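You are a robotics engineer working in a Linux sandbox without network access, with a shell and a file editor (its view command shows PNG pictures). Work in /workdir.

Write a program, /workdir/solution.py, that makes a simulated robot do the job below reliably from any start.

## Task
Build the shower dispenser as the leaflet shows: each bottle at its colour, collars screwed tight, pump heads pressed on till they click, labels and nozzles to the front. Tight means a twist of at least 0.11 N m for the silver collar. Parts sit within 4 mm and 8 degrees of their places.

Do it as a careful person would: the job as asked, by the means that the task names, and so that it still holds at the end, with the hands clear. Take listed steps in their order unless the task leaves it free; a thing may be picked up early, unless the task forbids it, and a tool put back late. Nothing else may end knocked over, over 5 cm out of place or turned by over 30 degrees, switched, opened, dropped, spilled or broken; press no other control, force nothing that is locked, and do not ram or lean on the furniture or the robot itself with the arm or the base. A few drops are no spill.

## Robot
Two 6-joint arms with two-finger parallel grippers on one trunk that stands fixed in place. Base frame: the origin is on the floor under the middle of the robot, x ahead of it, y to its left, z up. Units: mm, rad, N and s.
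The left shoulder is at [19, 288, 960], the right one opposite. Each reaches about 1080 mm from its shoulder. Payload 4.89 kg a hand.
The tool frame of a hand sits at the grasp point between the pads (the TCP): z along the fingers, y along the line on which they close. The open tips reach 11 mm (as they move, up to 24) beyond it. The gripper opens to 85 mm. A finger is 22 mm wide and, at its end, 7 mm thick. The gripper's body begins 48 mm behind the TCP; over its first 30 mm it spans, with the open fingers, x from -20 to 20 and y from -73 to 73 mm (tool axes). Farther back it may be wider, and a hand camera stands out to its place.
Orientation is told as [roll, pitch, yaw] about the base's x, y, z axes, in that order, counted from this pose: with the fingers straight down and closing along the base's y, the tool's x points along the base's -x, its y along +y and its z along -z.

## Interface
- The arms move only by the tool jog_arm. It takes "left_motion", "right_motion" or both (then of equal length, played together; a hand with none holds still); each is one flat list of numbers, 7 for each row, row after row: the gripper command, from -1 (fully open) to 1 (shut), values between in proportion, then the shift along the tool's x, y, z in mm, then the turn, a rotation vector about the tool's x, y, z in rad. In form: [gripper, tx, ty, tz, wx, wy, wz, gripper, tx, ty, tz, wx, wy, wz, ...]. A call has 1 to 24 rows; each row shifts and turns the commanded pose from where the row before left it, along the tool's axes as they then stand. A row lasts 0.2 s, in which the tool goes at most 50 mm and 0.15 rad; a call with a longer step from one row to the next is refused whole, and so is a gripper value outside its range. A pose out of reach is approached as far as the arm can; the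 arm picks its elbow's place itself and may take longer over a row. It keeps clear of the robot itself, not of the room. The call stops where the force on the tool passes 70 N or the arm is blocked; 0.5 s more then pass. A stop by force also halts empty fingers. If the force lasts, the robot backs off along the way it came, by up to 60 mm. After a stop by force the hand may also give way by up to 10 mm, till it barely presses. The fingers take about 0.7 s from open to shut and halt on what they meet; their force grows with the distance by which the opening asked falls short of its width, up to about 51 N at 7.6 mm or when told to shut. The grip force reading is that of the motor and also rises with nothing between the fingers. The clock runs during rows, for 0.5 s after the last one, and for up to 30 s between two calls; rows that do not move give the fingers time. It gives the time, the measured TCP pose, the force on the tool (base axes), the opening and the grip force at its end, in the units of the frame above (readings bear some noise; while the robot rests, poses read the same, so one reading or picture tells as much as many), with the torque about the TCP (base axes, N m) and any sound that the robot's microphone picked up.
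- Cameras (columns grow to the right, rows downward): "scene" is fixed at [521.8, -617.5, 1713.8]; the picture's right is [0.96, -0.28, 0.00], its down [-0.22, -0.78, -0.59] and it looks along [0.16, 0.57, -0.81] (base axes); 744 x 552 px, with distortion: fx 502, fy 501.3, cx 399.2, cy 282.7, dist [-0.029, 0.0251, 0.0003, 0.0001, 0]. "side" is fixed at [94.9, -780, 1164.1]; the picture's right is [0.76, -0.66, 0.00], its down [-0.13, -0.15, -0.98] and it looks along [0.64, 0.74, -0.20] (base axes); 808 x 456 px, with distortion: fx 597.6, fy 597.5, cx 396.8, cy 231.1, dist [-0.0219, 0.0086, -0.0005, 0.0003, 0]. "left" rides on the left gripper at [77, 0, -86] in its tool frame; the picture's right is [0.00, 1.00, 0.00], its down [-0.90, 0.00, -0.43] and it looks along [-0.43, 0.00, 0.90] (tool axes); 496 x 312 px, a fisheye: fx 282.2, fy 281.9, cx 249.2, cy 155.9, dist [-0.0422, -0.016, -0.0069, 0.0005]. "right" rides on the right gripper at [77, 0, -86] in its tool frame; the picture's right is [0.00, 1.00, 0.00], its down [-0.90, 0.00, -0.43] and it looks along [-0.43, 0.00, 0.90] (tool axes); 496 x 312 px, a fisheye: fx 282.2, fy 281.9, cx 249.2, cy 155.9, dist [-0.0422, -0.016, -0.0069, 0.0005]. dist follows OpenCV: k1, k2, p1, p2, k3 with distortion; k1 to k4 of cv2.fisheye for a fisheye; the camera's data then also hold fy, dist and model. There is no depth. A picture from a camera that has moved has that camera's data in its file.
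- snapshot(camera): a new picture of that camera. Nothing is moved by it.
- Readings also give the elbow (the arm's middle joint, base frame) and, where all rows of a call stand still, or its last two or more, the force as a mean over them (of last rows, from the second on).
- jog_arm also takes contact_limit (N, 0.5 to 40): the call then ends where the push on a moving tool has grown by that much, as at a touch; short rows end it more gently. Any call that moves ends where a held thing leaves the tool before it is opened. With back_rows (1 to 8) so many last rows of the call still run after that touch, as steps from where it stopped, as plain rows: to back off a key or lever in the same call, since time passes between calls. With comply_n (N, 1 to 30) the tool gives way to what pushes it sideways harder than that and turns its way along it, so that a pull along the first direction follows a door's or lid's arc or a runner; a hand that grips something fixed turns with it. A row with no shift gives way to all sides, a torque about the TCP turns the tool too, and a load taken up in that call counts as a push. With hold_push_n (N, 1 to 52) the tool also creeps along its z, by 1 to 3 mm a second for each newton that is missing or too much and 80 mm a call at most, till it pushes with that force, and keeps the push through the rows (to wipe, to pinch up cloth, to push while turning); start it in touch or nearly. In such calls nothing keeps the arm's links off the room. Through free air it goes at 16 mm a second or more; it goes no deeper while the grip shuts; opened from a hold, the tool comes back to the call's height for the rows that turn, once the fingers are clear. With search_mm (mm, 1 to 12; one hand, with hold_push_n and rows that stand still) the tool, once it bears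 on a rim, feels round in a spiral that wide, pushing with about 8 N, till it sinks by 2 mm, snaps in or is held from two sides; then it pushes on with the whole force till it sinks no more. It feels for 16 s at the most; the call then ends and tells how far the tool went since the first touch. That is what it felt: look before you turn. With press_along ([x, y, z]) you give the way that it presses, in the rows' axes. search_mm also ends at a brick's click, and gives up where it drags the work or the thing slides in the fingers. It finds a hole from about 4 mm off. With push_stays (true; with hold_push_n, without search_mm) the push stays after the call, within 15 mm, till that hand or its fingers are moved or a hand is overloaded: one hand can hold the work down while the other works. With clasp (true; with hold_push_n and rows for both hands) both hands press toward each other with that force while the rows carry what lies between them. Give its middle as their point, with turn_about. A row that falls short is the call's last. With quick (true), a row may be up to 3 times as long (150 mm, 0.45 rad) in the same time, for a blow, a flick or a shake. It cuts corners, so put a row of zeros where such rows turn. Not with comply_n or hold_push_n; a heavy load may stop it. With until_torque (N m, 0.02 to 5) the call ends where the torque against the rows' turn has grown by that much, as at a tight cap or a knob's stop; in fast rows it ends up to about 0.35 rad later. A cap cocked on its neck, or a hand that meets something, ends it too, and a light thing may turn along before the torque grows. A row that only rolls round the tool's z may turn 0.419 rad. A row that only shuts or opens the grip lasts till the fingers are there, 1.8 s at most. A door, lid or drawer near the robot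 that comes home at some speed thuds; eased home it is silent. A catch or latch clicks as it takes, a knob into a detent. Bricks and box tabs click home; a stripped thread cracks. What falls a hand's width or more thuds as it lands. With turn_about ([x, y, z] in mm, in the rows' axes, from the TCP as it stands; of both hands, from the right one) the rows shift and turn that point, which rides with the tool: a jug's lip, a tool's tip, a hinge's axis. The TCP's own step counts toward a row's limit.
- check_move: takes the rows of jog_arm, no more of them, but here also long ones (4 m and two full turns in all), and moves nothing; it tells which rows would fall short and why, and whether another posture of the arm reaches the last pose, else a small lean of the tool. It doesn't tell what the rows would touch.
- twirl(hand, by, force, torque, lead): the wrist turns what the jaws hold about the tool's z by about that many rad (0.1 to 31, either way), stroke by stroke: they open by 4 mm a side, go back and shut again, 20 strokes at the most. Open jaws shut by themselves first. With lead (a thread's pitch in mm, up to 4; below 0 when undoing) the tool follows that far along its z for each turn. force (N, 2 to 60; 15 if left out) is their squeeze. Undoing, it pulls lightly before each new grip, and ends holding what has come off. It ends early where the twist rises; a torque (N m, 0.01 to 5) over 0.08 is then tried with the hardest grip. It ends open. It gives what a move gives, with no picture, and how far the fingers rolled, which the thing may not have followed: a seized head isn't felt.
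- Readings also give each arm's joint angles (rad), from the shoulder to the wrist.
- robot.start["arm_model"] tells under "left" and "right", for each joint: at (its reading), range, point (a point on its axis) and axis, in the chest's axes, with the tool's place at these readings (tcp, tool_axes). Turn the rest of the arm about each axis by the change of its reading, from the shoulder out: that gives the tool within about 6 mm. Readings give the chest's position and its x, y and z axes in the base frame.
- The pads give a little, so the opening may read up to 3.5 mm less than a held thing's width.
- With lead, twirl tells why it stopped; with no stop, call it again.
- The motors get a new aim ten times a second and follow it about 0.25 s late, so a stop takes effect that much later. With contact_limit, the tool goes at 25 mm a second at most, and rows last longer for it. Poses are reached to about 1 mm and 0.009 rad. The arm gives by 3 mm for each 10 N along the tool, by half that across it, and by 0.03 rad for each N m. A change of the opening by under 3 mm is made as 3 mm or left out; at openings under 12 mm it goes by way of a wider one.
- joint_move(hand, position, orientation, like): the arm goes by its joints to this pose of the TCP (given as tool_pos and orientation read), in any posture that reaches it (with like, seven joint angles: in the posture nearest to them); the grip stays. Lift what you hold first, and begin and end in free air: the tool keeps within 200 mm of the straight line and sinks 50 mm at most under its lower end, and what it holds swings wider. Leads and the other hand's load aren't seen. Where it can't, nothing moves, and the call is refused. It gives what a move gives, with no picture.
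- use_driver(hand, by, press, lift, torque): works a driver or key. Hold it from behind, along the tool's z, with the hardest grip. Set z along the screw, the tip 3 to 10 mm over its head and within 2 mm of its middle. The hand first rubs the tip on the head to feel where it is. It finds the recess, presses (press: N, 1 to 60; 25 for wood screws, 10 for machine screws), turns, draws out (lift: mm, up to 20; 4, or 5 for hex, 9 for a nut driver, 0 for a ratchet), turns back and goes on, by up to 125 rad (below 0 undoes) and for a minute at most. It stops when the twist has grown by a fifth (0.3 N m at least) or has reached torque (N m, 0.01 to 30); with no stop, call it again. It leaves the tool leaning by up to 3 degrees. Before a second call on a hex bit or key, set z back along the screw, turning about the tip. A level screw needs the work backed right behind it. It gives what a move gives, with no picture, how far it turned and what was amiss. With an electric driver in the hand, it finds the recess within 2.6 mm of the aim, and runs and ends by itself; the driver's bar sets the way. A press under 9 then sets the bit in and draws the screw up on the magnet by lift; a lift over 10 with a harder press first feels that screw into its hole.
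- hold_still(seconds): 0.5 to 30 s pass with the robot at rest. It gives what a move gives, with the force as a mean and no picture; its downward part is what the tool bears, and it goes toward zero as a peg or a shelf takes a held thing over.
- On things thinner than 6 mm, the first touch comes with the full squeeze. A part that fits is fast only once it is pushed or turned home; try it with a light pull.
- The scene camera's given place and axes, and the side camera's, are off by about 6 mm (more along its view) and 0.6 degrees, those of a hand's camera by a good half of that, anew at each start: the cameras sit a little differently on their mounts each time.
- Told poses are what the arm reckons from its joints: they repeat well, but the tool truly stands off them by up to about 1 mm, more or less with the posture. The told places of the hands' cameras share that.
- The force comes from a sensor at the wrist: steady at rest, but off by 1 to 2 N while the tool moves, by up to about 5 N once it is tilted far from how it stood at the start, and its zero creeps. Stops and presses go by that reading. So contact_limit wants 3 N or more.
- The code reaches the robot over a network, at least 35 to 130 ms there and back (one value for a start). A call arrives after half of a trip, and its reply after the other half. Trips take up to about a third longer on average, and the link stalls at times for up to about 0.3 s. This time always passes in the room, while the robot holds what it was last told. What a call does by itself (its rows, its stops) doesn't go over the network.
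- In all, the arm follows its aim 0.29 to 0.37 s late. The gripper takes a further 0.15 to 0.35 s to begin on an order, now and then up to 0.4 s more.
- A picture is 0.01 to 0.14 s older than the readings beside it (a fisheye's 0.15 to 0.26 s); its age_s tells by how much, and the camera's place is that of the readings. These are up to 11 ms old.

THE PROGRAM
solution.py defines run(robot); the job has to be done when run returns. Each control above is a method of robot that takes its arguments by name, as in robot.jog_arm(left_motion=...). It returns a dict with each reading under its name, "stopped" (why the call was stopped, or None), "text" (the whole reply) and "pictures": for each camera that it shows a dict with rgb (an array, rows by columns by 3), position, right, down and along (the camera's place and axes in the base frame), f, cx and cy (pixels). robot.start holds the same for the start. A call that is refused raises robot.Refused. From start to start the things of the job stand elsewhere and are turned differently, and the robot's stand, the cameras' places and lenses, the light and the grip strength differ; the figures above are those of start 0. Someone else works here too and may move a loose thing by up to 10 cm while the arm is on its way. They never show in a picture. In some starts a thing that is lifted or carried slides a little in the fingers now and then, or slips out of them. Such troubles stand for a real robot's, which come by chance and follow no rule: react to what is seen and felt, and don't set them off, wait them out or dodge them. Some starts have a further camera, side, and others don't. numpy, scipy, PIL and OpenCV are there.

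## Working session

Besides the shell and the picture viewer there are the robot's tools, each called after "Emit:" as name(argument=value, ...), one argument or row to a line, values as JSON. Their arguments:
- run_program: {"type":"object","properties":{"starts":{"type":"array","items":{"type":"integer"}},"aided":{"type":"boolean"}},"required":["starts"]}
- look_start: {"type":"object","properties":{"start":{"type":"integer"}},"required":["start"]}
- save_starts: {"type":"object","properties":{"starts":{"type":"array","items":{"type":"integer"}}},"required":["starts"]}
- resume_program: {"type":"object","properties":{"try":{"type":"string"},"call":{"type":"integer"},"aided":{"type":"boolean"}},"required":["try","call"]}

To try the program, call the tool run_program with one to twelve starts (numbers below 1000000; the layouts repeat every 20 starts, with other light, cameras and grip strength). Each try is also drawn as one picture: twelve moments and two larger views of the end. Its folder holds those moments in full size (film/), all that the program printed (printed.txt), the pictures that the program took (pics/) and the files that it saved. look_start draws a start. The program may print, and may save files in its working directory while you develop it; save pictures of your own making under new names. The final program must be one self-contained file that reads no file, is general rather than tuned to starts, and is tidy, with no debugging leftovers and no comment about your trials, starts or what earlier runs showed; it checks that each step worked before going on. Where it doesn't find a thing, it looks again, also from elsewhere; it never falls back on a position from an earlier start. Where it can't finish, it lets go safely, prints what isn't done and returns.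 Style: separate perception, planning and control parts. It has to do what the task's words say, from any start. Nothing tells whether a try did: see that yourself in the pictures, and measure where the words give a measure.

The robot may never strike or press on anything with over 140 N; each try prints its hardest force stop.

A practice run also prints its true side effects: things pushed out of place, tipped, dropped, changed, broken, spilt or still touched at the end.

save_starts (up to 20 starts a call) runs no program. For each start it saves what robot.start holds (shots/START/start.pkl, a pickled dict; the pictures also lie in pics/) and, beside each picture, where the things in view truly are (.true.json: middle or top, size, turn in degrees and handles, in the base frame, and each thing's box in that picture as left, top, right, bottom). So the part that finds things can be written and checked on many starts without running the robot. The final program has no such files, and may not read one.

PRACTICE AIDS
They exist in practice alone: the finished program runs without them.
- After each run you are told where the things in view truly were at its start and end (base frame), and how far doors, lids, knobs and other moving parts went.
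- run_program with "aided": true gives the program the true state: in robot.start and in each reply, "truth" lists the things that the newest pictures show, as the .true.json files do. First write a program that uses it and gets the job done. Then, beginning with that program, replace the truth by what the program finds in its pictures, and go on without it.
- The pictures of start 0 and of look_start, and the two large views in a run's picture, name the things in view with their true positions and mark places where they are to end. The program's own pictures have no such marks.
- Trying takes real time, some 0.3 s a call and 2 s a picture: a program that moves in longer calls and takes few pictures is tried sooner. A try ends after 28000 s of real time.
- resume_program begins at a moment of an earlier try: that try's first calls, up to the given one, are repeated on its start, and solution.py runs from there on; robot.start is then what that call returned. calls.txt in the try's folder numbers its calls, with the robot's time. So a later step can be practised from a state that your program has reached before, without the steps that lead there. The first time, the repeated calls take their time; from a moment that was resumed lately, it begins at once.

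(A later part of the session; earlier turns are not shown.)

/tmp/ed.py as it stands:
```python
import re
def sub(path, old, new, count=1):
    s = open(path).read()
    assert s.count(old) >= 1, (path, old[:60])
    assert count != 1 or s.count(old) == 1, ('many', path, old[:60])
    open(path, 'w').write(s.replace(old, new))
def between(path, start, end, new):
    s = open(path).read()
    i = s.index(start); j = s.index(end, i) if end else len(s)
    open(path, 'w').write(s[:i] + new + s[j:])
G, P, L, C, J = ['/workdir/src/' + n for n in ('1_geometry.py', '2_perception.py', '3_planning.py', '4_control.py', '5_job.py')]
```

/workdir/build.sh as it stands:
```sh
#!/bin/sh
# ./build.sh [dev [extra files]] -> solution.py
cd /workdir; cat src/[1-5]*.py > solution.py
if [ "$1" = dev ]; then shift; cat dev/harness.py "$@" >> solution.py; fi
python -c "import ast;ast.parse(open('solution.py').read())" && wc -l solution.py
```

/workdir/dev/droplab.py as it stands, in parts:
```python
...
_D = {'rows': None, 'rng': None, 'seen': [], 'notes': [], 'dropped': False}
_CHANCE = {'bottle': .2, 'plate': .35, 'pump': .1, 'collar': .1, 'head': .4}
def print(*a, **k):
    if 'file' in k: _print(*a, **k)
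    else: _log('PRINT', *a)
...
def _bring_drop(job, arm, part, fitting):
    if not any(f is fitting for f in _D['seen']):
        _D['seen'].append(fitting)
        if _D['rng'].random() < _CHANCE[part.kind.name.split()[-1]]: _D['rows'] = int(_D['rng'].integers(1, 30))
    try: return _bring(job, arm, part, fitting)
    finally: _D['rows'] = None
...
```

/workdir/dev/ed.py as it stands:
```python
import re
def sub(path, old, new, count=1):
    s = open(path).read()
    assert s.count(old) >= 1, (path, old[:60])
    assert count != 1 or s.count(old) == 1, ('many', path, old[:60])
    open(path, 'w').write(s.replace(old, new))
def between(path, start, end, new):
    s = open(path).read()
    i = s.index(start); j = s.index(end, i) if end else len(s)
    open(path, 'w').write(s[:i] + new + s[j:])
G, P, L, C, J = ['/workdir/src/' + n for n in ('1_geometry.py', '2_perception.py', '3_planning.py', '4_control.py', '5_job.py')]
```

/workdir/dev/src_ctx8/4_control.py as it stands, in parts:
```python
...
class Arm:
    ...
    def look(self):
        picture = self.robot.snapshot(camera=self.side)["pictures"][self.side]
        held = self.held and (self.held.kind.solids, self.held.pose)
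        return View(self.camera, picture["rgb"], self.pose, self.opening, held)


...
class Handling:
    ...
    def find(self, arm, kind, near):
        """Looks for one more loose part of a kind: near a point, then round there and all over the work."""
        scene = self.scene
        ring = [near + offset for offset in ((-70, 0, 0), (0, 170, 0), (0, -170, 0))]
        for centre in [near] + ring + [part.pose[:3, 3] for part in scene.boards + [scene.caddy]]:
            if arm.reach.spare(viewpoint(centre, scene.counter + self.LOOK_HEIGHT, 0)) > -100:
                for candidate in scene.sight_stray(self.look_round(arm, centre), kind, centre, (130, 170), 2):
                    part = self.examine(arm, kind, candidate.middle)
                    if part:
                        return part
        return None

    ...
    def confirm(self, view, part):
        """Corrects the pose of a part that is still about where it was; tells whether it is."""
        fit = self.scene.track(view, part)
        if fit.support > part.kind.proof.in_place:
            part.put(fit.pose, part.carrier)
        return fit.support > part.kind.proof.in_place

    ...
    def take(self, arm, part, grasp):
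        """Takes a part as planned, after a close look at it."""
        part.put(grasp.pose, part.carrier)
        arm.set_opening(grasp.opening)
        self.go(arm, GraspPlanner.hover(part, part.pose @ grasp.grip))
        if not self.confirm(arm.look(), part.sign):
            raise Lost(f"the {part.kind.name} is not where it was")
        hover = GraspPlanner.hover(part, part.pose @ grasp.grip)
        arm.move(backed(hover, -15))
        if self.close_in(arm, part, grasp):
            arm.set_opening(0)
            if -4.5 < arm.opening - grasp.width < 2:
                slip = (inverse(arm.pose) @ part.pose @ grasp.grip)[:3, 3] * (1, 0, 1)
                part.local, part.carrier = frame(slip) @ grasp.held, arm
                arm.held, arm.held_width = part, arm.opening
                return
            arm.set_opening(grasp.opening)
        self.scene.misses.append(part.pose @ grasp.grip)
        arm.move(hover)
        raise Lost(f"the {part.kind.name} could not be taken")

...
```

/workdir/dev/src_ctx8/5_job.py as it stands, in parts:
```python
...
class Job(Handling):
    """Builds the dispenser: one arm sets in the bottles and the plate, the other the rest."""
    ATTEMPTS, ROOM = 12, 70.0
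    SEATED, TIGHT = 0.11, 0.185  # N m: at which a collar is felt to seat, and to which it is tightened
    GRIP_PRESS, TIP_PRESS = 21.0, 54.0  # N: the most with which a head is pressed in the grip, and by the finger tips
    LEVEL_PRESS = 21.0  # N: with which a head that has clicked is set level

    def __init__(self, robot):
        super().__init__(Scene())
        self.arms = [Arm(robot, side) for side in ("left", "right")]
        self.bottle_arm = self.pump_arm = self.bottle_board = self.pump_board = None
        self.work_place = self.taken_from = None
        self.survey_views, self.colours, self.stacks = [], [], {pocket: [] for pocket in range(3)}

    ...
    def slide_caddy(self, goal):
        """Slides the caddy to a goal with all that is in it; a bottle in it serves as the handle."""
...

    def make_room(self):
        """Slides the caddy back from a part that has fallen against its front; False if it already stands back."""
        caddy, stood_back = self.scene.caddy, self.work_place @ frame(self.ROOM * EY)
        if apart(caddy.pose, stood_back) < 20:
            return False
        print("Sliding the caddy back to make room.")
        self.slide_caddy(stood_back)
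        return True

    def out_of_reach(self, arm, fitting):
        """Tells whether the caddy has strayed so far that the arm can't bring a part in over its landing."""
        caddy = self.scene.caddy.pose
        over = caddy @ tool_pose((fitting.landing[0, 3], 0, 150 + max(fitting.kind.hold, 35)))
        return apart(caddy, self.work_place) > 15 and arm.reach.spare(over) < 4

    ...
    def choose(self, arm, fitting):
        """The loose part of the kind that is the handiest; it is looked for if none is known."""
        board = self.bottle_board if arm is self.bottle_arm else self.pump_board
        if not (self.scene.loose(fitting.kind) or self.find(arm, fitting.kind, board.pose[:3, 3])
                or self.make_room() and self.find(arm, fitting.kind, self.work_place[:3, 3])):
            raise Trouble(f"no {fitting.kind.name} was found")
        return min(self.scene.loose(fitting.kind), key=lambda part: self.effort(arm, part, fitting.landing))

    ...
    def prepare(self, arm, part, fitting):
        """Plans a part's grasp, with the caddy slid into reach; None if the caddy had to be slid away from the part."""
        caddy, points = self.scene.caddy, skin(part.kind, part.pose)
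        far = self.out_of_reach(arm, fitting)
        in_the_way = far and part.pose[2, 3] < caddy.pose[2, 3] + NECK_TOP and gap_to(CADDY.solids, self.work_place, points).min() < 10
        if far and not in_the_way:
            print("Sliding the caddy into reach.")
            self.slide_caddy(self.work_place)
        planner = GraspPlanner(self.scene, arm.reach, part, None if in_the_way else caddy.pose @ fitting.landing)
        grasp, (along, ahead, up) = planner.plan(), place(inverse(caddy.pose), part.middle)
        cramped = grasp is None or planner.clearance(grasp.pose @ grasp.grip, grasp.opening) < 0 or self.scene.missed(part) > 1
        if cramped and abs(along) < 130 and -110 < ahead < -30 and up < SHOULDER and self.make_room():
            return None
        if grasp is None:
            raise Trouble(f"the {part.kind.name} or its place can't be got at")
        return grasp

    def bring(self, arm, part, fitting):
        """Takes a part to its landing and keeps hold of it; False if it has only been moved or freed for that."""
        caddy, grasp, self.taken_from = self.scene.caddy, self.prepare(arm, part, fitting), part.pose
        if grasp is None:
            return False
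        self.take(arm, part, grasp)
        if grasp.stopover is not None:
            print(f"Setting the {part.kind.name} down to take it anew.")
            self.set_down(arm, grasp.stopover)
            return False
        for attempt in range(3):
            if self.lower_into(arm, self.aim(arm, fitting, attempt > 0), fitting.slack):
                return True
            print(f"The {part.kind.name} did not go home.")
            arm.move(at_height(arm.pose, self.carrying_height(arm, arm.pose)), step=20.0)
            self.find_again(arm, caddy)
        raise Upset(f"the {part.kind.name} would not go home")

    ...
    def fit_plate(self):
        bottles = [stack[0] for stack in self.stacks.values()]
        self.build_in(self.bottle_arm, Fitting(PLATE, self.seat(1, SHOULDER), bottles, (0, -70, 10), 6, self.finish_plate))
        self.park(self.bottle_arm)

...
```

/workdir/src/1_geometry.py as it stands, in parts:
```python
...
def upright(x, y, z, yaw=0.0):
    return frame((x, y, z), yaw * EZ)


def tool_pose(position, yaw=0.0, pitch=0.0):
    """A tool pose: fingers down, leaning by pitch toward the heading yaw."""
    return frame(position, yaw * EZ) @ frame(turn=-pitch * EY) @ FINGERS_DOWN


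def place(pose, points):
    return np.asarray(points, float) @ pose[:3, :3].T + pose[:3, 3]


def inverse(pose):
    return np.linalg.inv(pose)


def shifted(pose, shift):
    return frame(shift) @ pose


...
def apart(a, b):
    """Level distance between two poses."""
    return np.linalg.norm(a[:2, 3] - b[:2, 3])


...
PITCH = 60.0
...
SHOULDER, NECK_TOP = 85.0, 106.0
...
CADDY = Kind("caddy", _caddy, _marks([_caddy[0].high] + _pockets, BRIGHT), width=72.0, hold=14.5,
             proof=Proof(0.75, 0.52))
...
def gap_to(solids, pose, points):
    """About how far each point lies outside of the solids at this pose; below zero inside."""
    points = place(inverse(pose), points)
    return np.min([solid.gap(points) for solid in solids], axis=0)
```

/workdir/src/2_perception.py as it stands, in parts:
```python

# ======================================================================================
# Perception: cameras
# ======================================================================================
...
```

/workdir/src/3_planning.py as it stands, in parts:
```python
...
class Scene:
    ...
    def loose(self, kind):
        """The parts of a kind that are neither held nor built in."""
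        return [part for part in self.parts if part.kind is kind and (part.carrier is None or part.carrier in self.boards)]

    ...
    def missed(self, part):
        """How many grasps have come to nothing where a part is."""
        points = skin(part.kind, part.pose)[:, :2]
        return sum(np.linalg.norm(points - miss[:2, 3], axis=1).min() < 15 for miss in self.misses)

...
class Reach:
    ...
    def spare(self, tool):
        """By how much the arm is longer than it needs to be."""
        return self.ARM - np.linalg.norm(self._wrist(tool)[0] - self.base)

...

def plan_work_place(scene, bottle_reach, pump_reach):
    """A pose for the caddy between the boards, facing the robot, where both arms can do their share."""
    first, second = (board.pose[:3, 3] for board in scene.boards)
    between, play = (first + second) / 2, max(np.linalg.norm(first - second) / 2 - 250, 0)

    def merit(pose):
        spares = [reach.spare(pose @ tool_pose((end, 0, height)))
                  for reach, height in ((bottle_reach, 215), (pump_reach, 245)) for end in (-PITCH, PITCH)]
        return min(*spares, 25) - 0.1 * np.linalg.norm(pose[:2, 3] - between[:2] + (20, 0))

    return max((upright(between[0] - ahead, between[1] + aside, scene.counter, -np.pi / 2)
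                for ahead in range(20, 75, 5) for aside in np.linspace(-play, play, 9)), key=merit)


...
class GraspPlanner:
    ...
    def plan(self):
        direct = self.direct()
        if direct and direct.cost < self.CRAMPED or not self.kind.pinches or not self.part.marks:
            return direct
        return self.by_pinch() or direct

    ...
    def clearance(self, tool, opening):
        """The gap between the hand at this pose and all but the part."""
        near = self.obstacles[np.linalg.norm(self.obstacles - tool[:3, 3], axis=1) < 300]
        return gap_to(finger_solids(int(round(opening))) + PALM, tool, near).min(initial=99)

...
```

```bash
cd /workdir && python - <<'E'
exec(open('dev/ed.py').read())
between(L,'def plan_work_place(','# ======================================================================================\n# Planning: grasps','''def caddy_spots(scene, backs, count):
    """Poses for the caddy between the boards, facing the robot, so far behind the line of their middles."""
    first, second = (board.pose[:3, 3] for board in scene.boards)
    between, play = (first + second) / 2, max(np.linalg.norm(first - second) / 2 - 250, 0)
    return [(upright(between[0] + back, between[1] + aside, scene.counter, -np.pi / 2), back, aside)
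            for back in backs for aside in np.linspace(-play, play, count)]


def plan_work_place(scene, bottle_reach, pump_reach):
    """A pose for the caddy where both arms can do their share, as far from the counter's edge as that allows."""
    def merit(spot):
        pose, back, aside = spot
        spares = [reach.spare(pose @ tool_pose((end, 0, height)))
                  for reach, height in ((bottle_reach, 215), (pump_reach, 245)) for end in (-PITCH, PITCH)]
        return min(*spares, 25) - 0.1 * np.hypot(back + 20, aside)

    return max(caddy_spots(scene, range(-70, -15, 5), 9), key=merit)[0]


def plan_room(scene, points):
    """A pose to which the caddy can slide to get well away from some points close by it; None if there is none."""
    def gap(goal, share=1.0):
        return gap_to(CADDY.solids, shifted(start, share * (goal - start)[:3, 3]), points).min()

    start = scene.caddy.pose
    spots = [pose for pose, _, _ in caddy_spots(scene, (-75, -20, 50), 3)
             if min(gap(pose, share) for share in (0.1, 0.3, 0.6)) > min(gap(start), 5) - 1]
    best = max(spots, key=lambda pose: gap(pose) - 0.1 * apart(pose, start), default=start)
    return best if gap(start) < 70 and gap(best) > gap(start) + 20 else None


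''')
between(J,'    def make_room(self):','    def out_of_reach','''    def make_room(self, points):
        """Slides the caddy away from a part that has fallen beside it; False if that would gain nothing."""
        goal = plan_room(self.scene, points)
        if goal is not None:
            print("Sliding the caddy aside to make room.")
            self.slide_caddy(goal)
        return goal is not None

''')
sub(J,'''    ATTEMPTS, ROOM = 12, 70.0
''','''    ATTEMPTS = 12
''')
sub(J,'''        board = self.bottle_board if arm is self.bottle_arm else self.pump_board
        if not (self.scene.loose(fitting.kind) or self.find(arm, fitting.kind, board.pose[:3, 3])
                or self.make_room() and self.find(arm, fitting.kind, self.work_place[:3, 3])):
''','''        board = self.bottle_board if arm is self.bottle_arm else self.pump_board
        front = place(self.work_place, [(x, -45, 20) for x in (-PITCH, PITCH)])  # where it may lean on the caddy
        if not (self.scene.loose(fitting.kind) or self.find(arm, fitting.kind, board.pose[:3, 3])
                or self.make_room(front) and self.find(arm, fitting.kind, self.work_place[:3, 3])):
''')
sub(J,'''        grasp, (along, ahead, up) = planner.plan(), place(inverse(caddy.pose), part.middle)
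        cramped = grasp is None or planner.clearance(grasp.pose @ grasp.grip, grasp.opening) < 0 or self.scene.missed(part) > 1
        if cramped and abs(along) < 130 and -110 < ahead < -30 and up < SHOULDER and self.make_room():
''','''        grasp = planner.plan()
        cramped = grasp is None or planner.clearance(grasp.pose @ grasp.grip, grasp.opening) < 0
        if (cramped or self.scene.missed(part) > 1) and self.make_room(points):
''')
sub(J,'bottles, (0, -70, 10), 6,','bottles, (0, 70, 10), 6,')
sub(C,'((-70, 0, 0), (0, 170, 0), (0, -170, 0))]','((-70, 0, 0), (80, 0, 0), (0, 170, 0), (0, -170, 0))]')
sub(C,'''        if not self.confirm(arm.look(), part.sign):
            raise Lost''','''        if not self.confirm(arm.look(), part.sign):
            self.scene.misses += [part.pose @ grasp.grip] * bool(part.marks)
            raise Lost''')
E
cat dev/plan.py | head -40; grep -n "plan_work_place" dev/*.py | head
```

```text
exec(open('/workdir/dev/off.py').read())
start=pickle.load(open('/workdir/shots/7/start.pkl','rb'))
LAND={'pump':15.5,'collar':101,'pump head':128,'lock plate':85}
def scene_of(p):
    sc=Scene(); sc.counter=p['counter']; B=p['boards']; k=0 if B[0][1,3]>B[1][1,3] else 1
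    sc.boards=[Part(BOTTLE_BOARD,B[0]),Part(PUMP_BOARD,B[1])]
    sc.parts=[Part(KINDS[n],T) for n,T,c in p['parts'] if c!='Arm']; sc.caddy=[q for q in sc.parts if q.kind is CADDY][0]; return sc
def chain(sc,reach,part,seat):
    s=''
    for _ in range(4):
        t0=time.time(); g=GraspPlanner(sc,reach,part,seat).plan()
        if not g: return s+'NONE'
        a=g.pose@g.grip; b=(seat if g.stopover is None else g.stopover)@inverse(g.held)
        s+=f"[c{g.cost:.0f} w{g.width:.0f} {np.degrees(heading(a)):.0f}/{np.degrees(lean(a)):.0f}>{np.degrees(heading(b)):.0f}/{np.degrees(lean(b)):.0f} {time.time()-t0:.0f}s"
        if g.stopover is None: return s+' seat]'
        s+=f" t{np.degrees(tilt(g.stopover)):.0f}] "; T=g.stopover
        if tilt(T)<.05: T=levelled(T)
        elif part.kind is PUMP: 
            ax=np.arctan2(T[1,2],T[0,2]); m=middle(PUMP,T); T=upright(0,0,0,ax+np.pi/2)@frame(turn=1.49*EX); T=resting(PUMP,shifted(T,m-middle(PUMP,T)),sc.counter+8)
        part.put(T)
    return s+'LOOP'
if __name__=='__main__':
  cache=pickle.load(open('/tmp/strays.pkl','rb')) if os.path.exists('/tmp/strays.pkl') else {}
  for r in runs('010'):
    D=[(l.split('DROP ')[1].split(' [')[0],np.array(l.split('[')[1].split(']')[0].split(),float),int(l.split()[-1])) for l in open(f'/workdir/runs/{r.name}/log.txt') if 'DROP' in l]
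    for name,to,n in D:
        if not any(name.endswith(w) for w in sys.argv[1:]): continue
        kind=KINDS[name]; sc=scene_of(r[n]); reach=Reach(start,r[n]['side'])
        if (r.name,n) not in cache: cache[r.name,n]=[q.pose for q in sc.sight_stray([r[n-k]['v'] for k in (0,1,2)],kind,to,(130,170),1)]
        for T in cache[r.name,n]:
            part=Part(kind,T); sc.parts.append(part)
            print(r.name[-2:],n,name[-6:],part.middle.round(),f't{np.degrees(tilt(part.pose)):.0f} ax{np.degrees(np.arctan2(part.pose[1,2],part.pose[0,2])):.0f}',chain(sc,reach,part,sc.caddy.pose@upright(0,0,10+LAND.get(name,0))),flush=True)
  pickle.dump(cache,open('/tmp/strays.pkl','wb'))
dev/sol_014.py:971:def plan_work_place(scene, bottle_reach, pump_reach):
dev/sol_014.py:1528:        work_place = plan_work_place(scene, self.bottle_arm.reach, self.pump_arm.reach)
dev/v1_solution.py:827:def plan_work_place(scene, bottle_reach, pump_reach):
dev/v1_solution.py:1182:        work_place = plan_work_place(scene, self.bottle_arm.reach, self.pump_arm.reach)
```

```bash
cd /workdir && python - <<'E'
exec(open('dev/ed.py').read())
sub(J,'''        self.work_place = self.taken_from = None
''','''        self.work_place, self.taken_from, self.room_made = None, None, False
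''')
sub(J,'''            self.slide_caddy(goal)
        return goal is not None
''','''            self.slide_caddy(goal)
            self.room_made = True
        return goal is not None
''')
sub(J,'''        in_the_way = far and part.pose[2, 3] < caddy.pose[2, 3] + NECK_TOP and gap_to(CADDY.solids, self.work_place, points).min() < 10
''','''        in_the_way = far and (self.room_made or gap_to(CADDY.solids, self.work_place, points).min() < 10)
''')
sub(J,'''        self.take(arm, part, grasp)
        if grasp.stopover is not None:
''','''        self.take(arm, part, grasp)
        self.room_made = False
        if grasp.stopover is not None:
''')
sub('dev/droplab.py',"{'bottle': .2, 'plate': .35, 'pump': .1, 'collar': .1, 'head': .4}","{'bottle': 0, 'plate': 1, 'pump': 0, 'collar': 0, 'head': .9}")
sub('dev/droplab.py',"integers(1, 30)","integers(2, 25)")
E
./build.sh dev dev/droplab.py
```

```text
2211 solution.py
```

Emit:
run_program(
  starts=[83,84,85,86,87,88,89,90,98],
  aided=true,
)

```text
start 83: the program ran to its end; ended at 1884 s after 942 calls; force stops 0; side effects: none; picture: runs/026_start83/film.png
truly, at the start (base frame, mm): dispenser caddy middle [652.0, 107.0, 857.0], turned -114.0 degrees; green shampoo bottle middle [680.0, 323.0, 899.0], turned -91.0 degrees; white pump middle [697.0, -75.0, 906.0], turned -90.0 degrees; purple conditioner bottle middle [682.0, 483.0, 899.0], turned -91.0 degrees; white pump middle [697.0, -155.0, 906.0], turned -90.0 degrees; orange body wash bottle middle [681.0, 403.0, 899.0], turned -91.0 degrees; white pump middle [697.0, -235.0, 906.0], turned -90.0 degrees; black lock plate middle [591.0, 404.0, 857.0], turned -91.0 degrees; silver collar middle [640.0, -75.0, 855.0],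 turned -90.0 degrees; black pump head middle [580.0, -76.0, 856.0], turned 0.0 degrees; silver collar middle [640.0, -155.0, 855.0], turned -90.0 degrees; black pump head middle [580.0, -156.0, 856.0], turned 0.0 degrees; silver collar middle [640.0, -235.0, 855.0], turned -90.0 degrees; black pump head middle [580.0, -236.0, 856.0], turned 0.0 degrees; bottle board middle [641.0, 404.0, 846.0], turned -91.0 degrees; UV steriliser start button middle [794.0, 400.0, 868.0], slid to -0.0 (shut 0.0, open 2.0)
truly, at the end (base frame, mm): dispenser caddy middle [566.0, 154.0, 857.0], turned -90.0 degrees; green shampoo bottle middle [566.0, 214.0, 901.0], turned -94.0 degrees; white pump middle [566.0, 215.0, 921.0], turned -100.0 degrees; purple conditioner bottle middle [566.0, 155.0, 901.0], turned -92.0 degrees; white pump middle [566.0, 154.0, 921.0], turned -92.0 degrees; orange body wash bottle middle [565.0, 95.0, 901.0], turned -93.0 degrees; white pump middle [565.0, 95.0, 921.0], turned -98.0 degrees; black lock plate middle [565.0, 154.0, 935.0], turned -89.0 degrees; silver collar middle [566.0, 214.0, 950.0], turned -100.0 degrees; black pump head middle [735.0, 244.0, 847.0], turned 124.0 degrees; silver collar middle [566.0, 155.0, 950.0], turned -96.0 degrees; black pump head middle [555.0, 154.0, 978.0], turned -89.0 degrees; silver collar middle [565.0, 95.0, 950.0], turned -91.0 degrees; black pump head middle [554.0, 95.0, 978.0], turned -89.0 degrees; bottle board middle [649.0, 391.0, 846.0], turned -92.0 degrees; UV steriliser start button middle [794.0, 400.0, 868.0], slid to -0.0 (shut 0.0, open 2.0)
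truly, parts that move: UV steriliser start button slides from 0 (shut) to 2 (open) mm: -0 at the start, -0 to -0 on the way, -0 at the end; wax pot's bail turns from 0 (shut) to 180 (open) degrees: -0 at the start, -0 to -0 on the way, -0 at the end; nail drawer slides from 0 (shut) to 360 (open) mm: 0 at the start, 0 to 0 on the way, 0 at the end; heated roller set switch turns from 0 (shut) to 14 (open) degrees: -0 at the start, -0 to -0 on the way, -0 at the end; steamer nozzle turns from 0 (shut) to 30 (open) degrees: -0 at the start, -0 to -0 on the way, -0 at the end; make-up drawer slides from 0 (shut) to 360 (open) mm: 0 at the start, 0 to 0 on the way, 0 at the end
t 1883 pics 259 real 2778
plate@223+149 ok; head@757+497 FAIL a pump head could not be built in; head@1254+216 ok; head@1470+407 ok

start 84: the program ran to its end; ended at 1131 s after 551 calls; force stops 0; side effects: none; picture: runs/026_start84/film.png
truly, at the start (base frame, mm): dispenser caddy middle [669.0, -34.0, 857.0], turned -60.0 degrees; green shampoo bottle middle [728.0, 189.0, 899.0], turned -82.0 degrees; white pump middle [761.0, -226.0, 906.0], turned -91.0 degrees; purple conditioner bottle middle [705.0, 348.0, 899.0], turned -82.0 degrees; white pump middle [759.0, -306.0, 906.0], turned -91.0 degrees; orange body wash bottle middle [731.0, 274.0, 899.0], turned 175.0 degrees; white pump middle [758.0, -386.0, 906.0], turned -91.0 degrees; black lock plate middle [627.0, 256.0, 857.0], turned -82.0 degrees; silver collar middle [704.0, -225.0, 855.0], turned -91.0 degrees; black pump head middle [644.0, -225.0, 856.0], turned -1.0 degrees; silver collar middle [703.0, -305.0, 855.0], turned -91.0 degrees; black pump head middle [642.0, -305.0, 856.0],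 turned -1.0 degrees; silver collar middle [701.0, -385.0, 855.0], turned -91.0 degrees; black pump head middle [641.0, -385.0, 856.0], turned -1.0 degrees; pump board middle [698.0, -305.0, 878.0], turned -91.0 degrees; bottle board middle [677.0, 263.0, 846.0], turned -82.0 degrees
truly, at the end (base frame, mm): dispenser caddy middle [668.0, -22.0, 857.0], turned -90.0 degrees; green shampoo bottle middle [668.0, 39.0, 901.0], turned -92.0 degrees; white pump middle [668.0, 40.0, 921.0], turned -93.0 degrees; purple conditioner bottle middle [668.0, -22.0, 901.0], turned -93.0 degrees; white pump middle [667.0, -22.0, 921.0], turned -109.0 degrees; orange body wash bottle middle [667.0, -81.0, 901.0], turned -92.0 degrees; white pump middle [668.0, -81.0, 921.0], turned -92.0 degrees; black lock plate middle [667.0, -20.0, 935.0], turned -91.0 degrees; silver collar middle [668.0, 39.0, 950.0], turned -92.0 degrees; black pump head middle [656.0, 39.0, 978.0], turned -89.0 degrees; silver collar middle [668.0, -22.0, 950.0], turned -94.0 degrees; black pump head middle [656.0, -22.0, 978.0], turned -89.0 degrees; silver collar middle [667.0, -81.0, 950.0], turned -92.0 degrees; black pump head middle [657.0, -81.0, 978.0], turned -89.0 degrees; pump board middle [696.0, -304.0, 878.0], turned -91.0 degrees; bottle board middle [677.0, 263.0, 846.0], turned -82.0 degrees
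truly, parts that move: wax pot's bail turns from 0 (shut) to 180 (open) degrees: -0 at the start, -0 to -0 on the way, -0 at the end; make-up drawer slides from 0 (shut) to 360 (open) mm: 0 at the start, 0 to 0 on the way, 0 at the end; UV steriliser start button slides from 0 (shut) to 2 (open) mm: -0 at the start, -0 to -0 on the way, -0 at the end; steamer nozzle turns from 0 (shut) to 30 (open) degrees: -0 at the start, -0 to -0 on the way, -0 at the end; nail drawer slides from 0 (shut) to 360 (open) mm: 0 at the start, 0 to 0 on the way, 0 at the end
t 1131 pics 124 real 2054
plate@210+25 ok; head@593+196 ok; head@789+156 ok; head@945+180 ok

start 85: the program ran to its end; ended at 1439 s after 685 calls; force stops 0; side effects: none; picture: runs/026_start85/film.png
truly, at the start (base frame, mm): dispenser caddy middle [578.0, 23.0, 857.0], turned -76.0 degrees; green shampoo bottle middle [628.0, 208.0, 899.0], turned -85.0 degrees; white pump middle [643.0, -182.0, 906.0], turned -87.0 degrees; purple conditioner bottle middle [614.0, 367.0, 899.0], turned -85.0 degrees; white pump middle [646.0, -262.0, 906.0], turned -87.0 degrees; orange body wash bottle middle [621.0, 287.0, 899.0], turned -85.0 degrees; white pump middle [650.0, -342.0, 906.0], turned -87.0 degrees; black lock plate middle [531.0, 280.0, 857.0], turned -85.0 degrees; silver collar middle [586.0, -185.0, 855.0], turned -87.0 degrees; black pump head middle [526.0, -189.0, 856.0], turned 3.0 degrees; silver collar middle [590.0, -265.0, 855.0], turned -87.0 degrees; black pump head middle [510.0, -264.0, 856.0], turned -31.0 degrees; silver collar middle [593.0, -345.0, 855.0], turned -87.0 degrees; black pump head middle [533.0, -348.0, 856.0], turned 3.0 degrees; wax pot's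 bail middle [775.0, -430.0, 899.0], turned to -0.0 degrees (shut 0.0, open 180.0); pump board middle [585.0, -265.0, 878.0], turned -87.0 degrees
truly, at the end (base frame, mm): dispenser caddy middle [562.0, 10.0, 857.0], turned -91.0 degrees; green shampoo bottle middle [563.0, 70.0, 901.0], turned -93.0 degrees; white pump middle [562.0, 70.0, 921.0], turned -91.0 degrees; purple conditioner bottle middle [562.0, 10.0, 901.0], turned -94.0 degrees; white pump middle [562.0, 10.0, 921.0], turned -70.0 degrees; orange body wash bottle middle [563.0, -49.0, 901.0], turned -91.0 degrees; white pump middle [562.0, -50.0, 921.0], turned -87.0 degrees; black lock plate middle [562.0, 11.0, 935.0], turned -90.0 degrees; silver collar middle [563.0, 70.0, 950.0], turned -87.0 degrees; black pump head middle [551.0, 70.0, 978.0], turned -90.0 degrees; silver collar middle [562.0, 10.0, 950.0], turned -90.0 degrees; black pump head middle [551.0, -49.0, 978.0], turned -91.0 degrees; silver collar middle [563.0, -49.0, 950.0], turned -80.0 degrees; black pump head middle [551.0, 11.0, 978.0], turned -92.0 degrees; bottle board middle [581.0, 284.0, 846.0], turned -85.0 degrees; pump board middle [585.0, -262.0, 878.0], turned -86.0 degrees
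truly, parts that move: wax pot's bail turns from 0 (shut) to 180 (open) degrees: -0 at the start, -0 to -0 on the way, -0 at the end; UV steriliser start button slides from 0 (shut) to 2 (open) mm: -0 at the start, -0 to -0 on the way, -0 at the end; nail drawer slides from 0 (shut) to 360 (open) mm: 0 at the start, 0 to 0 on the way, 0 at the end
t 1439 pics 167 real 2277
plate@249+75 ok; head@684+374 ok; head@1059+254 ok

start 86: the program ran to its end; ended at 2185 s after 967 calls; force stops 0; side effects: none; picture: runs/026_start86/film.png
truly, at the start (base frame, mm): dispenser caddy middle [634.0, 29.0, 857.0], turned 35.0 degrees; green shampoo bottle middle [689.0, 219.0, 899.0], turned -91.0 degrees; white pump middle [695.0, -164.0, 906.0], turned -94.0 degrees; purple conditioner bottle middle [691.0, 379.0, 899.0], turned -91.0 degrees; white pump middle [689.0, -244.0, 906.0], turned -94.0 degrees; orange body wash bottle middle [690.0, 299.0, 899.0], turned -91.0 degrees; white pump middle [683.0, -324.0, 906.0], turned -94.0 degrees; black lock plate middle [600.0, 300.0, 857.0], turned -91.0 degrees; silver collar middle [638.0, -160.0, 855.0], turned -94.0 degrees; black pump head middle [578.0, -157.0, 856.0], turned -4.0 degrees; silver collar middle [632.0, -240.0, 855.0], turned -94.0 degrees; black pump head middle [572.0, -236.0, 856.0], turned -4.0 degrees; silver collar middle [626.0, -319.0, 855.0], turned -94.0 degrees; black pump head middle [566.0, -316.0, 856.0], turned -4.0 degrees; pump board middle [627.0, -239.0, 878.0], turned -94.0 degrees; wax pot's bail middle [825.0, -430.0, 899.0], turned to -0.0 degrees (shut 0.0, open 180.0)
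truly, at the end (base frame, mm): dispenser caddy middle [685.0, 13.0, 857.0], turned -92.0 degrees; green shampoo bottle middle [686.0, 73.0, 901.0], turned -92.0 degrees; white pump middle [686.0, 74.0, 921.0], turned -96.0 degrees; purple conditioner bottle middle [685.0, 13.0, 901.0], turned -90.0 degrees; white pump middle [685.0, 12.0, 921.0], turned -96.0 degrees; orange body wash bottle middle [682.0, -47.0, 901.0], turned -93.0 degrees; white pump middle [682.0, -47.0, 921.0], turned -100.0 degrees; black lock plate middle [684.0, 14.0, 935.0], turned -92.0 degrees; silver collar middle [686.0, 73.0, 950.0], turned -93.0 degrees; black pump head middle [675.0, 73.0, 978.0], turned -88.0 degrees; silver collar middle [685.0, 13.0, 950.0], turned -95.0 degrees; black pump head middle [739.0, 11.0, 858.0], turned 161.0 degrees; silver collar middle [682.0, -47.0, 950.0], turned -93.0 degrees; black pump head middle [674.0, 13.0, 978.0], turned -91.0 degrees; bottle board middle [650.0, 299.0, 846.0], turned -91.0 degrees; pump board middle [627.0, -239.0, 878.0], turned -94.0 degrees
truly, parts that move: wax pot's bail turns from 0 (shut) to 180 (open) degrees: -0 at the start, -0 to -0 on the way, -0 at the end; make-up drawer slides from 0 (shut) to 360 (open) mm: 0 at the start, 0 to 0 on the way, 0 at the end; UV steriliser start button slides from 0 (shut) to 2 (open) mm: -0 at the start, -0 to -0 on the way, -0 at the end; UV steriliser lid turns from 0 (shut) to 105 (open) degrees: -0 at the start, -0 to -0 on the way, -0 at the end; nail drawer slides from 0 (shut) to 360 (open) mm: 0 at the start, 0 to 0 on the way, 0 at the end; steamer nozzle turns from 0 (shut) to 30 (open) degrees: -0 at the start, -0 to -0 on the way, -0 at the end
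t 2185 pics 333 real 3043
plate@216+139 ok; head@715+325 ok; head@1040+292 ok; head@1333+844 FAIL no pump head was found

start 87: the program ran to its end; ended at 953 s after 417 calls; force stops 0; side effects: none; picture: runs/026_start87/film.png
truly, at the start (base frame, mm): dispenser caddy middle [580.0, 24.0, 857.0], turned 26.0 degrees; green shampoo bottle middle [639.0, 226.0, 899.0], turned -93.0 degrees; white pump middle [647.0, -177.0, 906.0], turned -89.0 degrees; purple conditioner bottle middle [648.0, 386.0, 899.0], turned -93.0 degrees; white pump middle [648.0, -257.0, 906.0], turned -89.0 degrees; orange body wash bottle middle [644.0, 306.0, 899.0], turned -93.0 degrees; white pump middle [650.0, -336.0, 906.0], turned -89.0 degrees; black lock plate middle [554.0, 311.0, 857.0], turned -93.0 degrees; silver collar middle [590.0, -178.0, 855.0], turned -89.0 degrees; black pump head middle [530.0, -181.0, 856.0], turned 1.0 degrees; silver collar middle [591.0, -258.0, 855.0], turned -89.0 degrees; black pump head middle [532.0, -261.0, 856.0], turned 1.0 degrees; silver collar middle [593.0, -338.0, 855.0], turned -89.0 degrees; black pump head middle [533.0, -341.0, 856.0], turned 1.0 degrees; pump board middle [586.0, -258.0, 878.0], turned -89.0 degrees; wax pot's bail middle [775.0, -430.0, 899.0], turned to -0.0 degrees (shut 0.0, open 180.0)
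truly, at the end (base frame, mm): dispenser caddy middle [575.0, 24.0, 857.0], turned -90.0 degrees; green shampoo bottle middle [575.0, 84.0, 901.0], turned -93.0 degrees; white pump middle [575.0, 84.0, 921.0], turned -70.0 degrees; purple conditioner bottle middle [575.0, 24.0, 901.0], turned -93.0 degrees; white pump middle [575.0, 24.0, 921.0], turned -66.0 degrees; orange body wash bottle middle [575.0, -36.0, 901.0], turned -93.0 degrees; white pump middle [575.0, -36.0, 921.0], turned -87.0 degrees; black lock plate middle [576.0, 25.0, 935.0], turned -90.0 degrees; silver collar middle [575.0, 84.0, 950.0], turned -81.0 degrees; black pump head middle [67.0, 210.0, 55.0], turned -90.0 degrees; silver collar middle [575.0, 24.0, 950.0], turned -88.0 degrees; black pump head middle [611.0, -108.0, 848.0], turned -88.0 degrees; silver collar middle [575.0, -36.0, 950.0], turned -87.0 degrees; black pump head middle [534.0, -339.0, 856.0], turned 1.0 degrees; shower dispenser leaflet middle [809.0, -16.0, 971.0], turned -90.0 degrees; pump board middle [588.0, -257.0, 878.0], turned -89.0 degrees
truly, parts that move: wax pot's bail turns from 0 (shut) to 180 (open) degrees: -0 at the start, -0 to -0 on the way, -0 at the end; make-up drawer slides from 0 (shut) to 360 (open) mm: 0 at the start, 0 to 0 on the way, 0 at the end; UV steriliser start button slides from 0 (shut) to 2 (open) mm: -0 at the start, -0 to -0 on the way, -0 at the end; UV steriliser lid turns from 0 (shut) to 105 (open) degrees: -0 at the start, -0 to -0 on the way, -0 at the end; heated roller set switch turns from 0 (shut) to 14 (open) degrees: -0 at the start, -0 to -0 on the way, -0 at the end; nail drawer slides from 0 (shut) to 360 (open) mm: 0 at the start, 0 to 0 on the way, 0 at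 the end
return _bring(job, arm, part, fitting)
                ~~~~~~^^^^^^^^^^^^^^^^^^^^^^^^^
  File "solution.py", line 1796, in bring
    caddy, grasp, self.taken_from = self.scene.caddy, self.prepare(arm, part, fitting), part.pose
                                                      ~~~~~~~~~~~~^^^^^^^^^^^^^^^^^^^^
  File "solution.py", line 1788, in prepare
    if (cramped or self.scene.missed(part) > 1) and self.make_room(points):
                                                    ~~~~~~~~~~~~~~^^^^^^^^
  File "solution.py", line 1725, in make_room
    self.slide_caddy(goal)
    ~~~~~~~~~~~~~~~~^^^^^^
  File "solution.py", line 1702, in slide_caddy
    bottles = [stack[0] for stack in self.stacks.values() if stack and stack[-1].kind is not HEAD]
                                                                       ^^^^^^^^^^^^^^
AttributeError: 'NoneType' object has no attribute 'kind'

t 953 pics 112 real 1618
plate@226+83 ok; head@681+115 FAIL the pump head or its place can't be got

start 88: the program ran to its end; ended at 1390 s after 627 calls; force stops 1, the hardest at 72 N; side effects: sd top on the floor; sd top on the floor; picture: runs/026_start88/film.png
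truly, at the start (base frame, mm): dispenser caddy middle [638.0, -41.0, 857.0], turned -175.0 degrees; green shampoo bottle middle [691.0, 239.0, 899.0], turned -89.0 degrees; white pump middle [705.0, -160.0, 906.0], turned -87.0 degrees; purple conditioner bottle middle [680.0, 417.0, 899.0], turned -136.0 degrees; white pump middle [710.0, -240.0, 906.0], turned -87.0 degrees; orange body wash bottle middle [690.0, 319.0, 899.0], turned -89.0 degrees; white pump middle [715.0, -320.0, 906.0], turned -87.0 degrees; black lock plate middle [600.0, 318.0, 857.0], turned -89.0 degrees; silver collar middle [648.0, -164.0, 855.0], turned -87.0 degrees; black pump head middle [589.0, -168.0, 856.0], turned 3.0 degrees; silver collar middle [653.0, -244.0, 855.0], turned -87.0 degrees; black pump head middle [593.0, -248.0, 856.0], turned 3.0 degrees; silver collar middle [658.0, -323.0, 855.0], turned -87.0 degrees; black pump head middle [598.0, -328.0, 856.0], turned 3.0 degrees; bottle board middle [650.0, 318.0, 846.0], turned -89.0 degrees; pump board middle [648.0, -244.0, 878.0], turned -87.0 degrees
truly, at the end (base frame, mm): dispenser caddy middle [696.0, 10.0, 857.0], turned -91.0 degrees; green shampoo bottle middle [697.0, 70.0, 901.0], turned -92.0 degrees; white pump middle [696.0, 70.0, 921.0], turned -96.0 degrees; purple conditioner bottle middle [697.0, 9.0, 901.0], turned -90.0 degrees; white pump middle [697.0, 10.0, 921.0], turned -85.0 degrees; orange body wash bottle middle [695.0, -50.0, 901.0], turned -94.0 degrees; white pump middle [694.0, -50.0, 921.0], turned -92.0 degrees; black lock plate middle [697.0, 10.0, 935.0], turned -91.0 degrees; silver collar middle [697.0, 70.0, 950.0], turned -84.0 degrees; black pump head middle [189.0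, 189.0, 9.0], turned 166.0 degrees; silver collar middle [697.0, 9.0, 950.0], turned -81.0 degrees; black pump head middle [685.0, 69.0, 978.0], turned -88.0 degrees; silver collar middle [695.0, -50.0, 950.0], turned -90.0 degrees; black pump head middle [314.0, 324.0, 9.0], turned 7.0 degrees; shower dispenser leaflet middle [859.0, -16.0, 971.0], turned -90.0 degrees; pump board middle [648.0, -244.0, 878.0], turned -87.0 degrees
truly, parts that move: wax pot's bail turns from 0 (shut) to 180 (open) degrees: -0 at the start, -0 to -0 on the way, -0 at the end; make-up drawer slides from 0 (shut) to 360 (open) mm: 0 at the start, 0 to 0 on the way, 0 at the end; UV steriliser start button slides from 0 (shut) to 2 (open) mm: -0 at the start, -0 to -0 on the way, -0 at the end; UV steriliser lid turns from 0 (shut) to 105 (open) degrees: -0 at the start, -0 to -0 on the way, -0 at the end; steamer nozzle turns from 0 (shut) to 30 (open) degrees: -0 at the start, -0 to -0 on the way, -0 at the end; nail drawer slides from 0 (shut) to 360 (open) mm: 0 at the start, 0 to 0 on the way, 0 at the end
return _bring(job, arm, part, fitting)
                ~~~~~~^^^^^^^^^^^^^^^^^^^^^^^^^
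  File "solution.py", line 1796, in bring
    caddy, grasp, self.taken_from = self.scene.caddy, self.prepare(arm, part, fitting), part.pose
                                                      ~~~~~~~~~~~~^^^^^^^^^^^^^^^^^^^^
  File "solution.py", line 1788, in prepare
    if (cramped or self.scene.missed(part) > 1) and self.make_room(points):
                                                    ~~~~~~~~~~~~~~^^^^^^^^
  File "solution.py", line 1725, in make_room
    self.slide_caddy(goal)
    ~~~~~~~~~~~~~~~~^^^^^^
  File "solution.py", line 1702, in slide_caddy
    bottles = [stack[0] for stack in self.stacks.values() if stack and stack[-1].kind is not HEAD]
                                                                       ^^^^^^^^^^^^^^
AttributeError: 'NoneType' object has no attribute 'kind'

t 1390 pics 201 real 2186
plate@221+77 ok; head@649+215 ok; head@864+415 FAIL the right arm was stopped on its way: st

start 89: the program ran to its end; ended at 1662 s after 768 calls; force stops 0; side effects: none; picture: runs/026_start89/film.png
truly, at the start (base frame, mm): dispenser caddy middle [688.0, -22.0, 857.0], turned 16.0 degrees; green shampoo bottle middle [733.0, 172.0, 899.0], turned -91.0 degrees; white pump middle [744.0, -190.0, 906.0], turned -86.0 degrees; purple conditioner bottle middle [725.0, 316.0, 899.0], turned 107.0 degrees; white pump middle [750.0, -270.0, 906.0], turned -86.0 degrees; orange body wash bottle middle [748.0, 245.0, 899.0], turned 114.0 degrees; white pump middle [756.0, -349.0, 906.0], turned -86.0 degrees; black lock plate middle [643.0, 253.0, 857.0], turned -91.0 degrees; silver collar middle [687.0, -194.0, 855.0], turned -86.0 degrees; black pump head middle [627.0, -200.0, 856.0], turned 4.0 degrees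; silver collar middle [693.0, -274.0, 855.0], turned -86.0 degrees; black pump head middle [633.0, -279.0, 856.0], turned 4.0 degrees; silver collar middle [699.0, -354.0, 855.0], turned -86.0 degrees; black pump head middle [639.0, -359.0, 856.0], turned 4.0 degrees; wax pot's bail middle [875.0, -480.0, 899.0], turned to -0.0 degrees (shut 0.0, open 180.0); pump board middle [688.0, -274.0, 878.0], turned -86.0 degrees
truly, at the end (base frame, mm): dispenser caddy middle [618.0, -10.0, 857.0], turned -91.0 degrees; green shampoo bottle middle [619.0, 50.0, 901.0], turned -93.0 degrees; white pump middle [619.0, 49.0, 921.0], turned -94.0 degrees; purple conditioner bottle middle [618.0, -11.0, 901.0], turned -92.0 degrees; white pump middle [617.0, -11.0, 921.0], turned -98.0 degrees; orange body wash bottle middle [617.0, -71.0, 901.0], turned -93.0 degrees; white pump middle [617.0, -71.0, 921.0], turned -89.0 degrees; black lock plate middle [617.0, -12.0, 935.0], turned -91.0 degrees; silver collar middle [619.0, 50.0, 950.0], turned -87.0 degrees; black pump head middle [608.0, 49.0, 978.0], turned -91.0 degrees; silver collar middle [618.0, -11.0, 950.0], turned -84.0 degrees; black pump head middle [606.0, -11.0, 978.0], turned -90.0 degrees; silver collar middle [617.0, -71.0, 950.0], turned -84.0 degrees; black pump head middle [605.0, -71.0, 978.0], turned -90.0 degrees; pump board middle [689.0, -274.0, 878.0], turned -86.0 degrees; bottle board middle [693.0, 253.0, 846.0], turned -91.0 degrees
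truly, parts that move: wax pot's bail turns from 0 (shut) to 180 (open) degrees: -0 at the start, -0 to -0 on the way, -0 at the end; make-up drawer slides from 0 (shut) to 360 (open) mm: 0 at the start, 0 to 0 on the way, 0 at the end; UV steriliser start button slides from 0 (shut) to 2 (open) mm: -0 at the start, -0 to -0 on the way, -0 at the end; UV steriliser lid turns from 0 (shut) to 105 (open) degrees: -0 at the start, -0 to -0 on the way, -0 at the end; steamer nozzle turns from 0 (shut) to 30 (open) degrees: -0 at the start, -0 to -0 on the way, -0 at the end; nail drawer slides from 0 (shut) to 360 (open) mm: 0 at the start, 0 to 0 on the way, 0 at the end; heated roller set switch turns from 0 (shut) to 14 (open) degrees: -0 at the start, -0 to -0 on the way, -0 at the end
t 1662 pics 192 real 2611
plate@241+146 ok; head@750+384 ok; head@1134+204 ok; head@1338+319 ok

start 90: the program ran to its end; ended at 1339 s after 624 calls; force stops 0; side effects: none; picture: runs/026_start90/film.png
truly, at the start (base frame, mm): dispenser caddy middle [595.0, 100.0, 857.0], turned 120.0 degrees; green shampoo bottle middle [636.0, 332.0, 899.0], turned -86.0 degrees; white pump middle [643.0, -81.0, 906.0], turned -88.0 degrees; purple conditioner bottle middle [625.0, 492.0, 899.0], turned -86.0 degrees; white pump middle [647.0, -161.0, 906.0], turned -88.0 degrees; orange body wash bottle middle [630.0, 412.0, 899.0], turned -86.0 degrees; white pump middle [650.0, -241.0, 906.0], turned -88.0 degrees; black lock plate middle [541.0, 406.0, 857.0], turned -86.0 degrees; silver collar middle [586.0, -83.0, 855.0], turned -88.0 degrees; black pump head middle [526.0, -87.0, 856.0], turned 2.0 degrees; silver collar middle [590.0, -163.0, 855.0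], turned -88.0 degrees; black pump head middle [530.0, -167.0, 856.0], turned 2.0 degrees; silver collar middle [593.0, -243.0, 855.0], turned -88.0 degrees; black pump head middle [533.0, -247.0, 856.0], turned 2.0 degrees; pump board middle [585.0, -163.0, 878.0], turned -88.0 degrees; bottle board middle [590.0, 409.0, 846.0], turned -86.0 degrees
truly, at the end (base frame, mm): dispenser caddy middle [517.0, 87.0, 857.0], turned -90.0 degrees; green shampoo bottle middle [517.0, 147.0, 901.0], turned -91.0 degrees; white pump middle [516.0, 147.0, 921.0], turned -105.0 degrees; purple conditioner bottle middle [517.0, 88.0, 901.0], turned -92.0 degrees; white pump middle [517.0, 88.0, 921.0], turned -90.0 degrees; orange body wash bottle middle [517.0, 27.0, 901.0], turned -92.0 degrees; white pump middle [517.0, 27.0, 921.0], turned -91.0 degrees; black lock plate middle [517.0, 87.0, 935.0], turned -90.0 degrees; silver collar middle [517.0, 147.0, 950.0], turned -85.0 degrees; black pump head middle [505.0, 146.0, 978.0], turned -88.0 degrees; silver collar middle [517.0, 88.0, 950.0], turned -86.0 degrees; black pump head middle [505.0, 88.0, 978.0], turned -90.0 degrees; silver collar middle [517.0, 27.0, 950.0], turned -87.0 degrees; black pump head middle [505.0, 26.0, 978.0], turned -89.0 degrees; bottle board middle [590.0, 409.0, 846.0], turned -86.0 degrees; UV steriliser start button middle [744.0, 400.0, 868.0], slid to -0.0 (shut 0.0, open 2.0)
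truly, parts that move: wax pot's bail turns from 0 (shut) to 180 (open) degrees: -0 at the start, -0 to -0 on the way, -0 at the end; UV steriliser start button slides from 0 (shut) to 2 (open) mm: -0 at the start, -0 to -0 on the way, -0 at the end; make-up drawer slides from 0 (shut) to 360 (open) mm: 0 at the start, 0 to 0 on the way, 0 at the end; UV steriliser lid turns from 0 (shut) to 105 (open) degrees: -0 at the start, -0 to -0 on the way, -0 at the end; nail drawer slides from 0 (shut) to 360 (open) mm: 0 at the start, 0 to 0 on the way, 0 at the end
t 1339 pics 144 real 2184
plate@216+130 ok; head@713+156 ok; head@869+252 ok; head@1120+212 ok

start 98: the program ran to its end; ended at 1014 s after 451 calls; force stops 0; side effects: none; picture: runs/026_start98/film.png
truly, at the start (base frame, mm): dispenser caddy middle [755.0, 138.0, 857.0], turned -81.0 degrees; green shampoo bottle middle [773.0, 315.0, 899.0], turned -92.0 degrees; white pump middle [790.0, -61.0, 906.0], turned -85.0 degrees; purple conditioner bottle middle [796.0, 473.0, 899.0], turned 150.0 degrees; white pump middle [797.0, -141.0, 906.0], turned -85.0 degrees; orange body wash bottle middle [776.0, 394.0, 899.0], turned -92.0 degrees; white pump middle [804.0, -220.0, 906.0], turned -85.0 degrees; black lock plate middle [686.0, 398.0, 857.0], turned -92.0 degrees; silver collar middle [733.0, -66.0, 855.0], turned -85.0 degrees; black pump head middle [678.0, -65.0, 856.0], turned -60.0 degrees; silver collar middle [740.0, -146.0, 855.0], turned -85.0 degrees; black pump head middle [681.0, -152.0, 856.0], turned 5.0 degrees; silver collar middle [748.0, -225.0, 855.0], turned -85.0 degrees; black pump head middle [693.0, -241.0, 856.0], turned -105.0 degrees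; pump board middle [735.0, -146.0, 878.0], turned -85.0 degrees; bottle board middle [736.0, 396.0, 846.0], turned -92.0 degrees
truly, at the end (base frame, mm): dispenser caddy middle [665.0, 102.0, 857.0], turned -90.0 degrees; green shampoo bottle middle [666.0, 162.0, 901.0], turned -93.0 degrees; white pump middle [665.0, 162.0, 921.0], turned -89.0 degrees; purple conditioner bottle middle [665.0, 102.0, 901.0], turned -94.0 degrees; white pump middle [666.0, 103.0, 921.0], turned -85.0 degrees; orange body wash bottle middle [665.0, 42.0, 901.0], turned -94.0 degrees; white pump middle [665.0, 42.0, 921.0], turned -89.0 degrees; black lock plate middle [736.0, 102.0, 840.0], turned -95.0 degrees; silver collar middle [666.0, 162.0, 950.0], turned -84.0 degrees; black pump head middle [715.0, 106.0, 856.0], turned 142.0 degrees; silver collar middle [665.0, 102.0, 950.0], turned -85.0 degrees; black pump head middle [746.0, 73.0, 850.0], turned 81.0 degrees; silver collar middle [665.0, 42.0, 950.0], turned -89.0 degrees; black pump head middle [693.0, -242.0, 856.0], turned -105.0 degrees; pump board middle [735.0, -147.0, 878.0], turned -85.0 degrees; shower dispenser leaflet middle [959.0, 84.0, 971.0], turned -90.0 degrees
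truly, parts that move: make-up drawer slides from 0 (shut) to 360 (open) mm: 0 at the start, 0 to 0 on the way, 0 at the end; UV steriliser start button slides from 0 (shut) to 2 (open) mm: -0 at the start, -0 to -0 on the way, -0 at the end; UV steriliser lid turns from 0 (shut) to 105 (open) degrees: -0 at the start, -0 to -0 on the way, -0 at the end; wax pot's bail turns from 0 (shut) to 180 (open) degrees: -0 at the start, -0 to -0 on the way, -0 at the end; steamer nozzle turns from 0 (shut) to 30 (open) degrees: -0 at the start, -0 to -0 on the way, -0 at the end; nail drawer slides from 0 (shut) to 360 (open) mm: 0 at the start, 0 to 0 on the way, 0 at the end
return _bring(job, arm, part, fitting)
                ~~~~~~^^^^^^^^^^^^^^^^^^^^^^^^^
  File "solution.py", line 1796, in bring
    caddy, grasp, self.taken_from = self.scene.caddy, self.prepare(arm, part, fitting), part.pose
                                                      ~~~~~~~~~~~~^^^^^^^^^^^^^^^^^^^^
  File "solution.py", line 1788, in prepare
    if (cramped or self.scene.missed(part) > 1) and self.make_room(points):
                                                    ~~~~~~~~~~~~~~^^^^^^^^
  File "solution.py", line 1725, in make_room
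    self.slide_caddy(goal)
    ~~~~~~~~~~~~~~~~^^^^^^
  File "solution.py", line 1702, in slide_caddy
    bottles = [stack[0] for stack in self.stacks.values() if stack and stack[-1].kind is not HEAD]
                                                                       ^^^^^^^^^^^^^^
AttributeError: 'NoneType' object has no attribute 'kind'

t 1014 pics 131 real 1512
plate@272+47 FAIL the lock plate or its place can't be got; head@687+135 FAIL the pump head or its place can't be got
```

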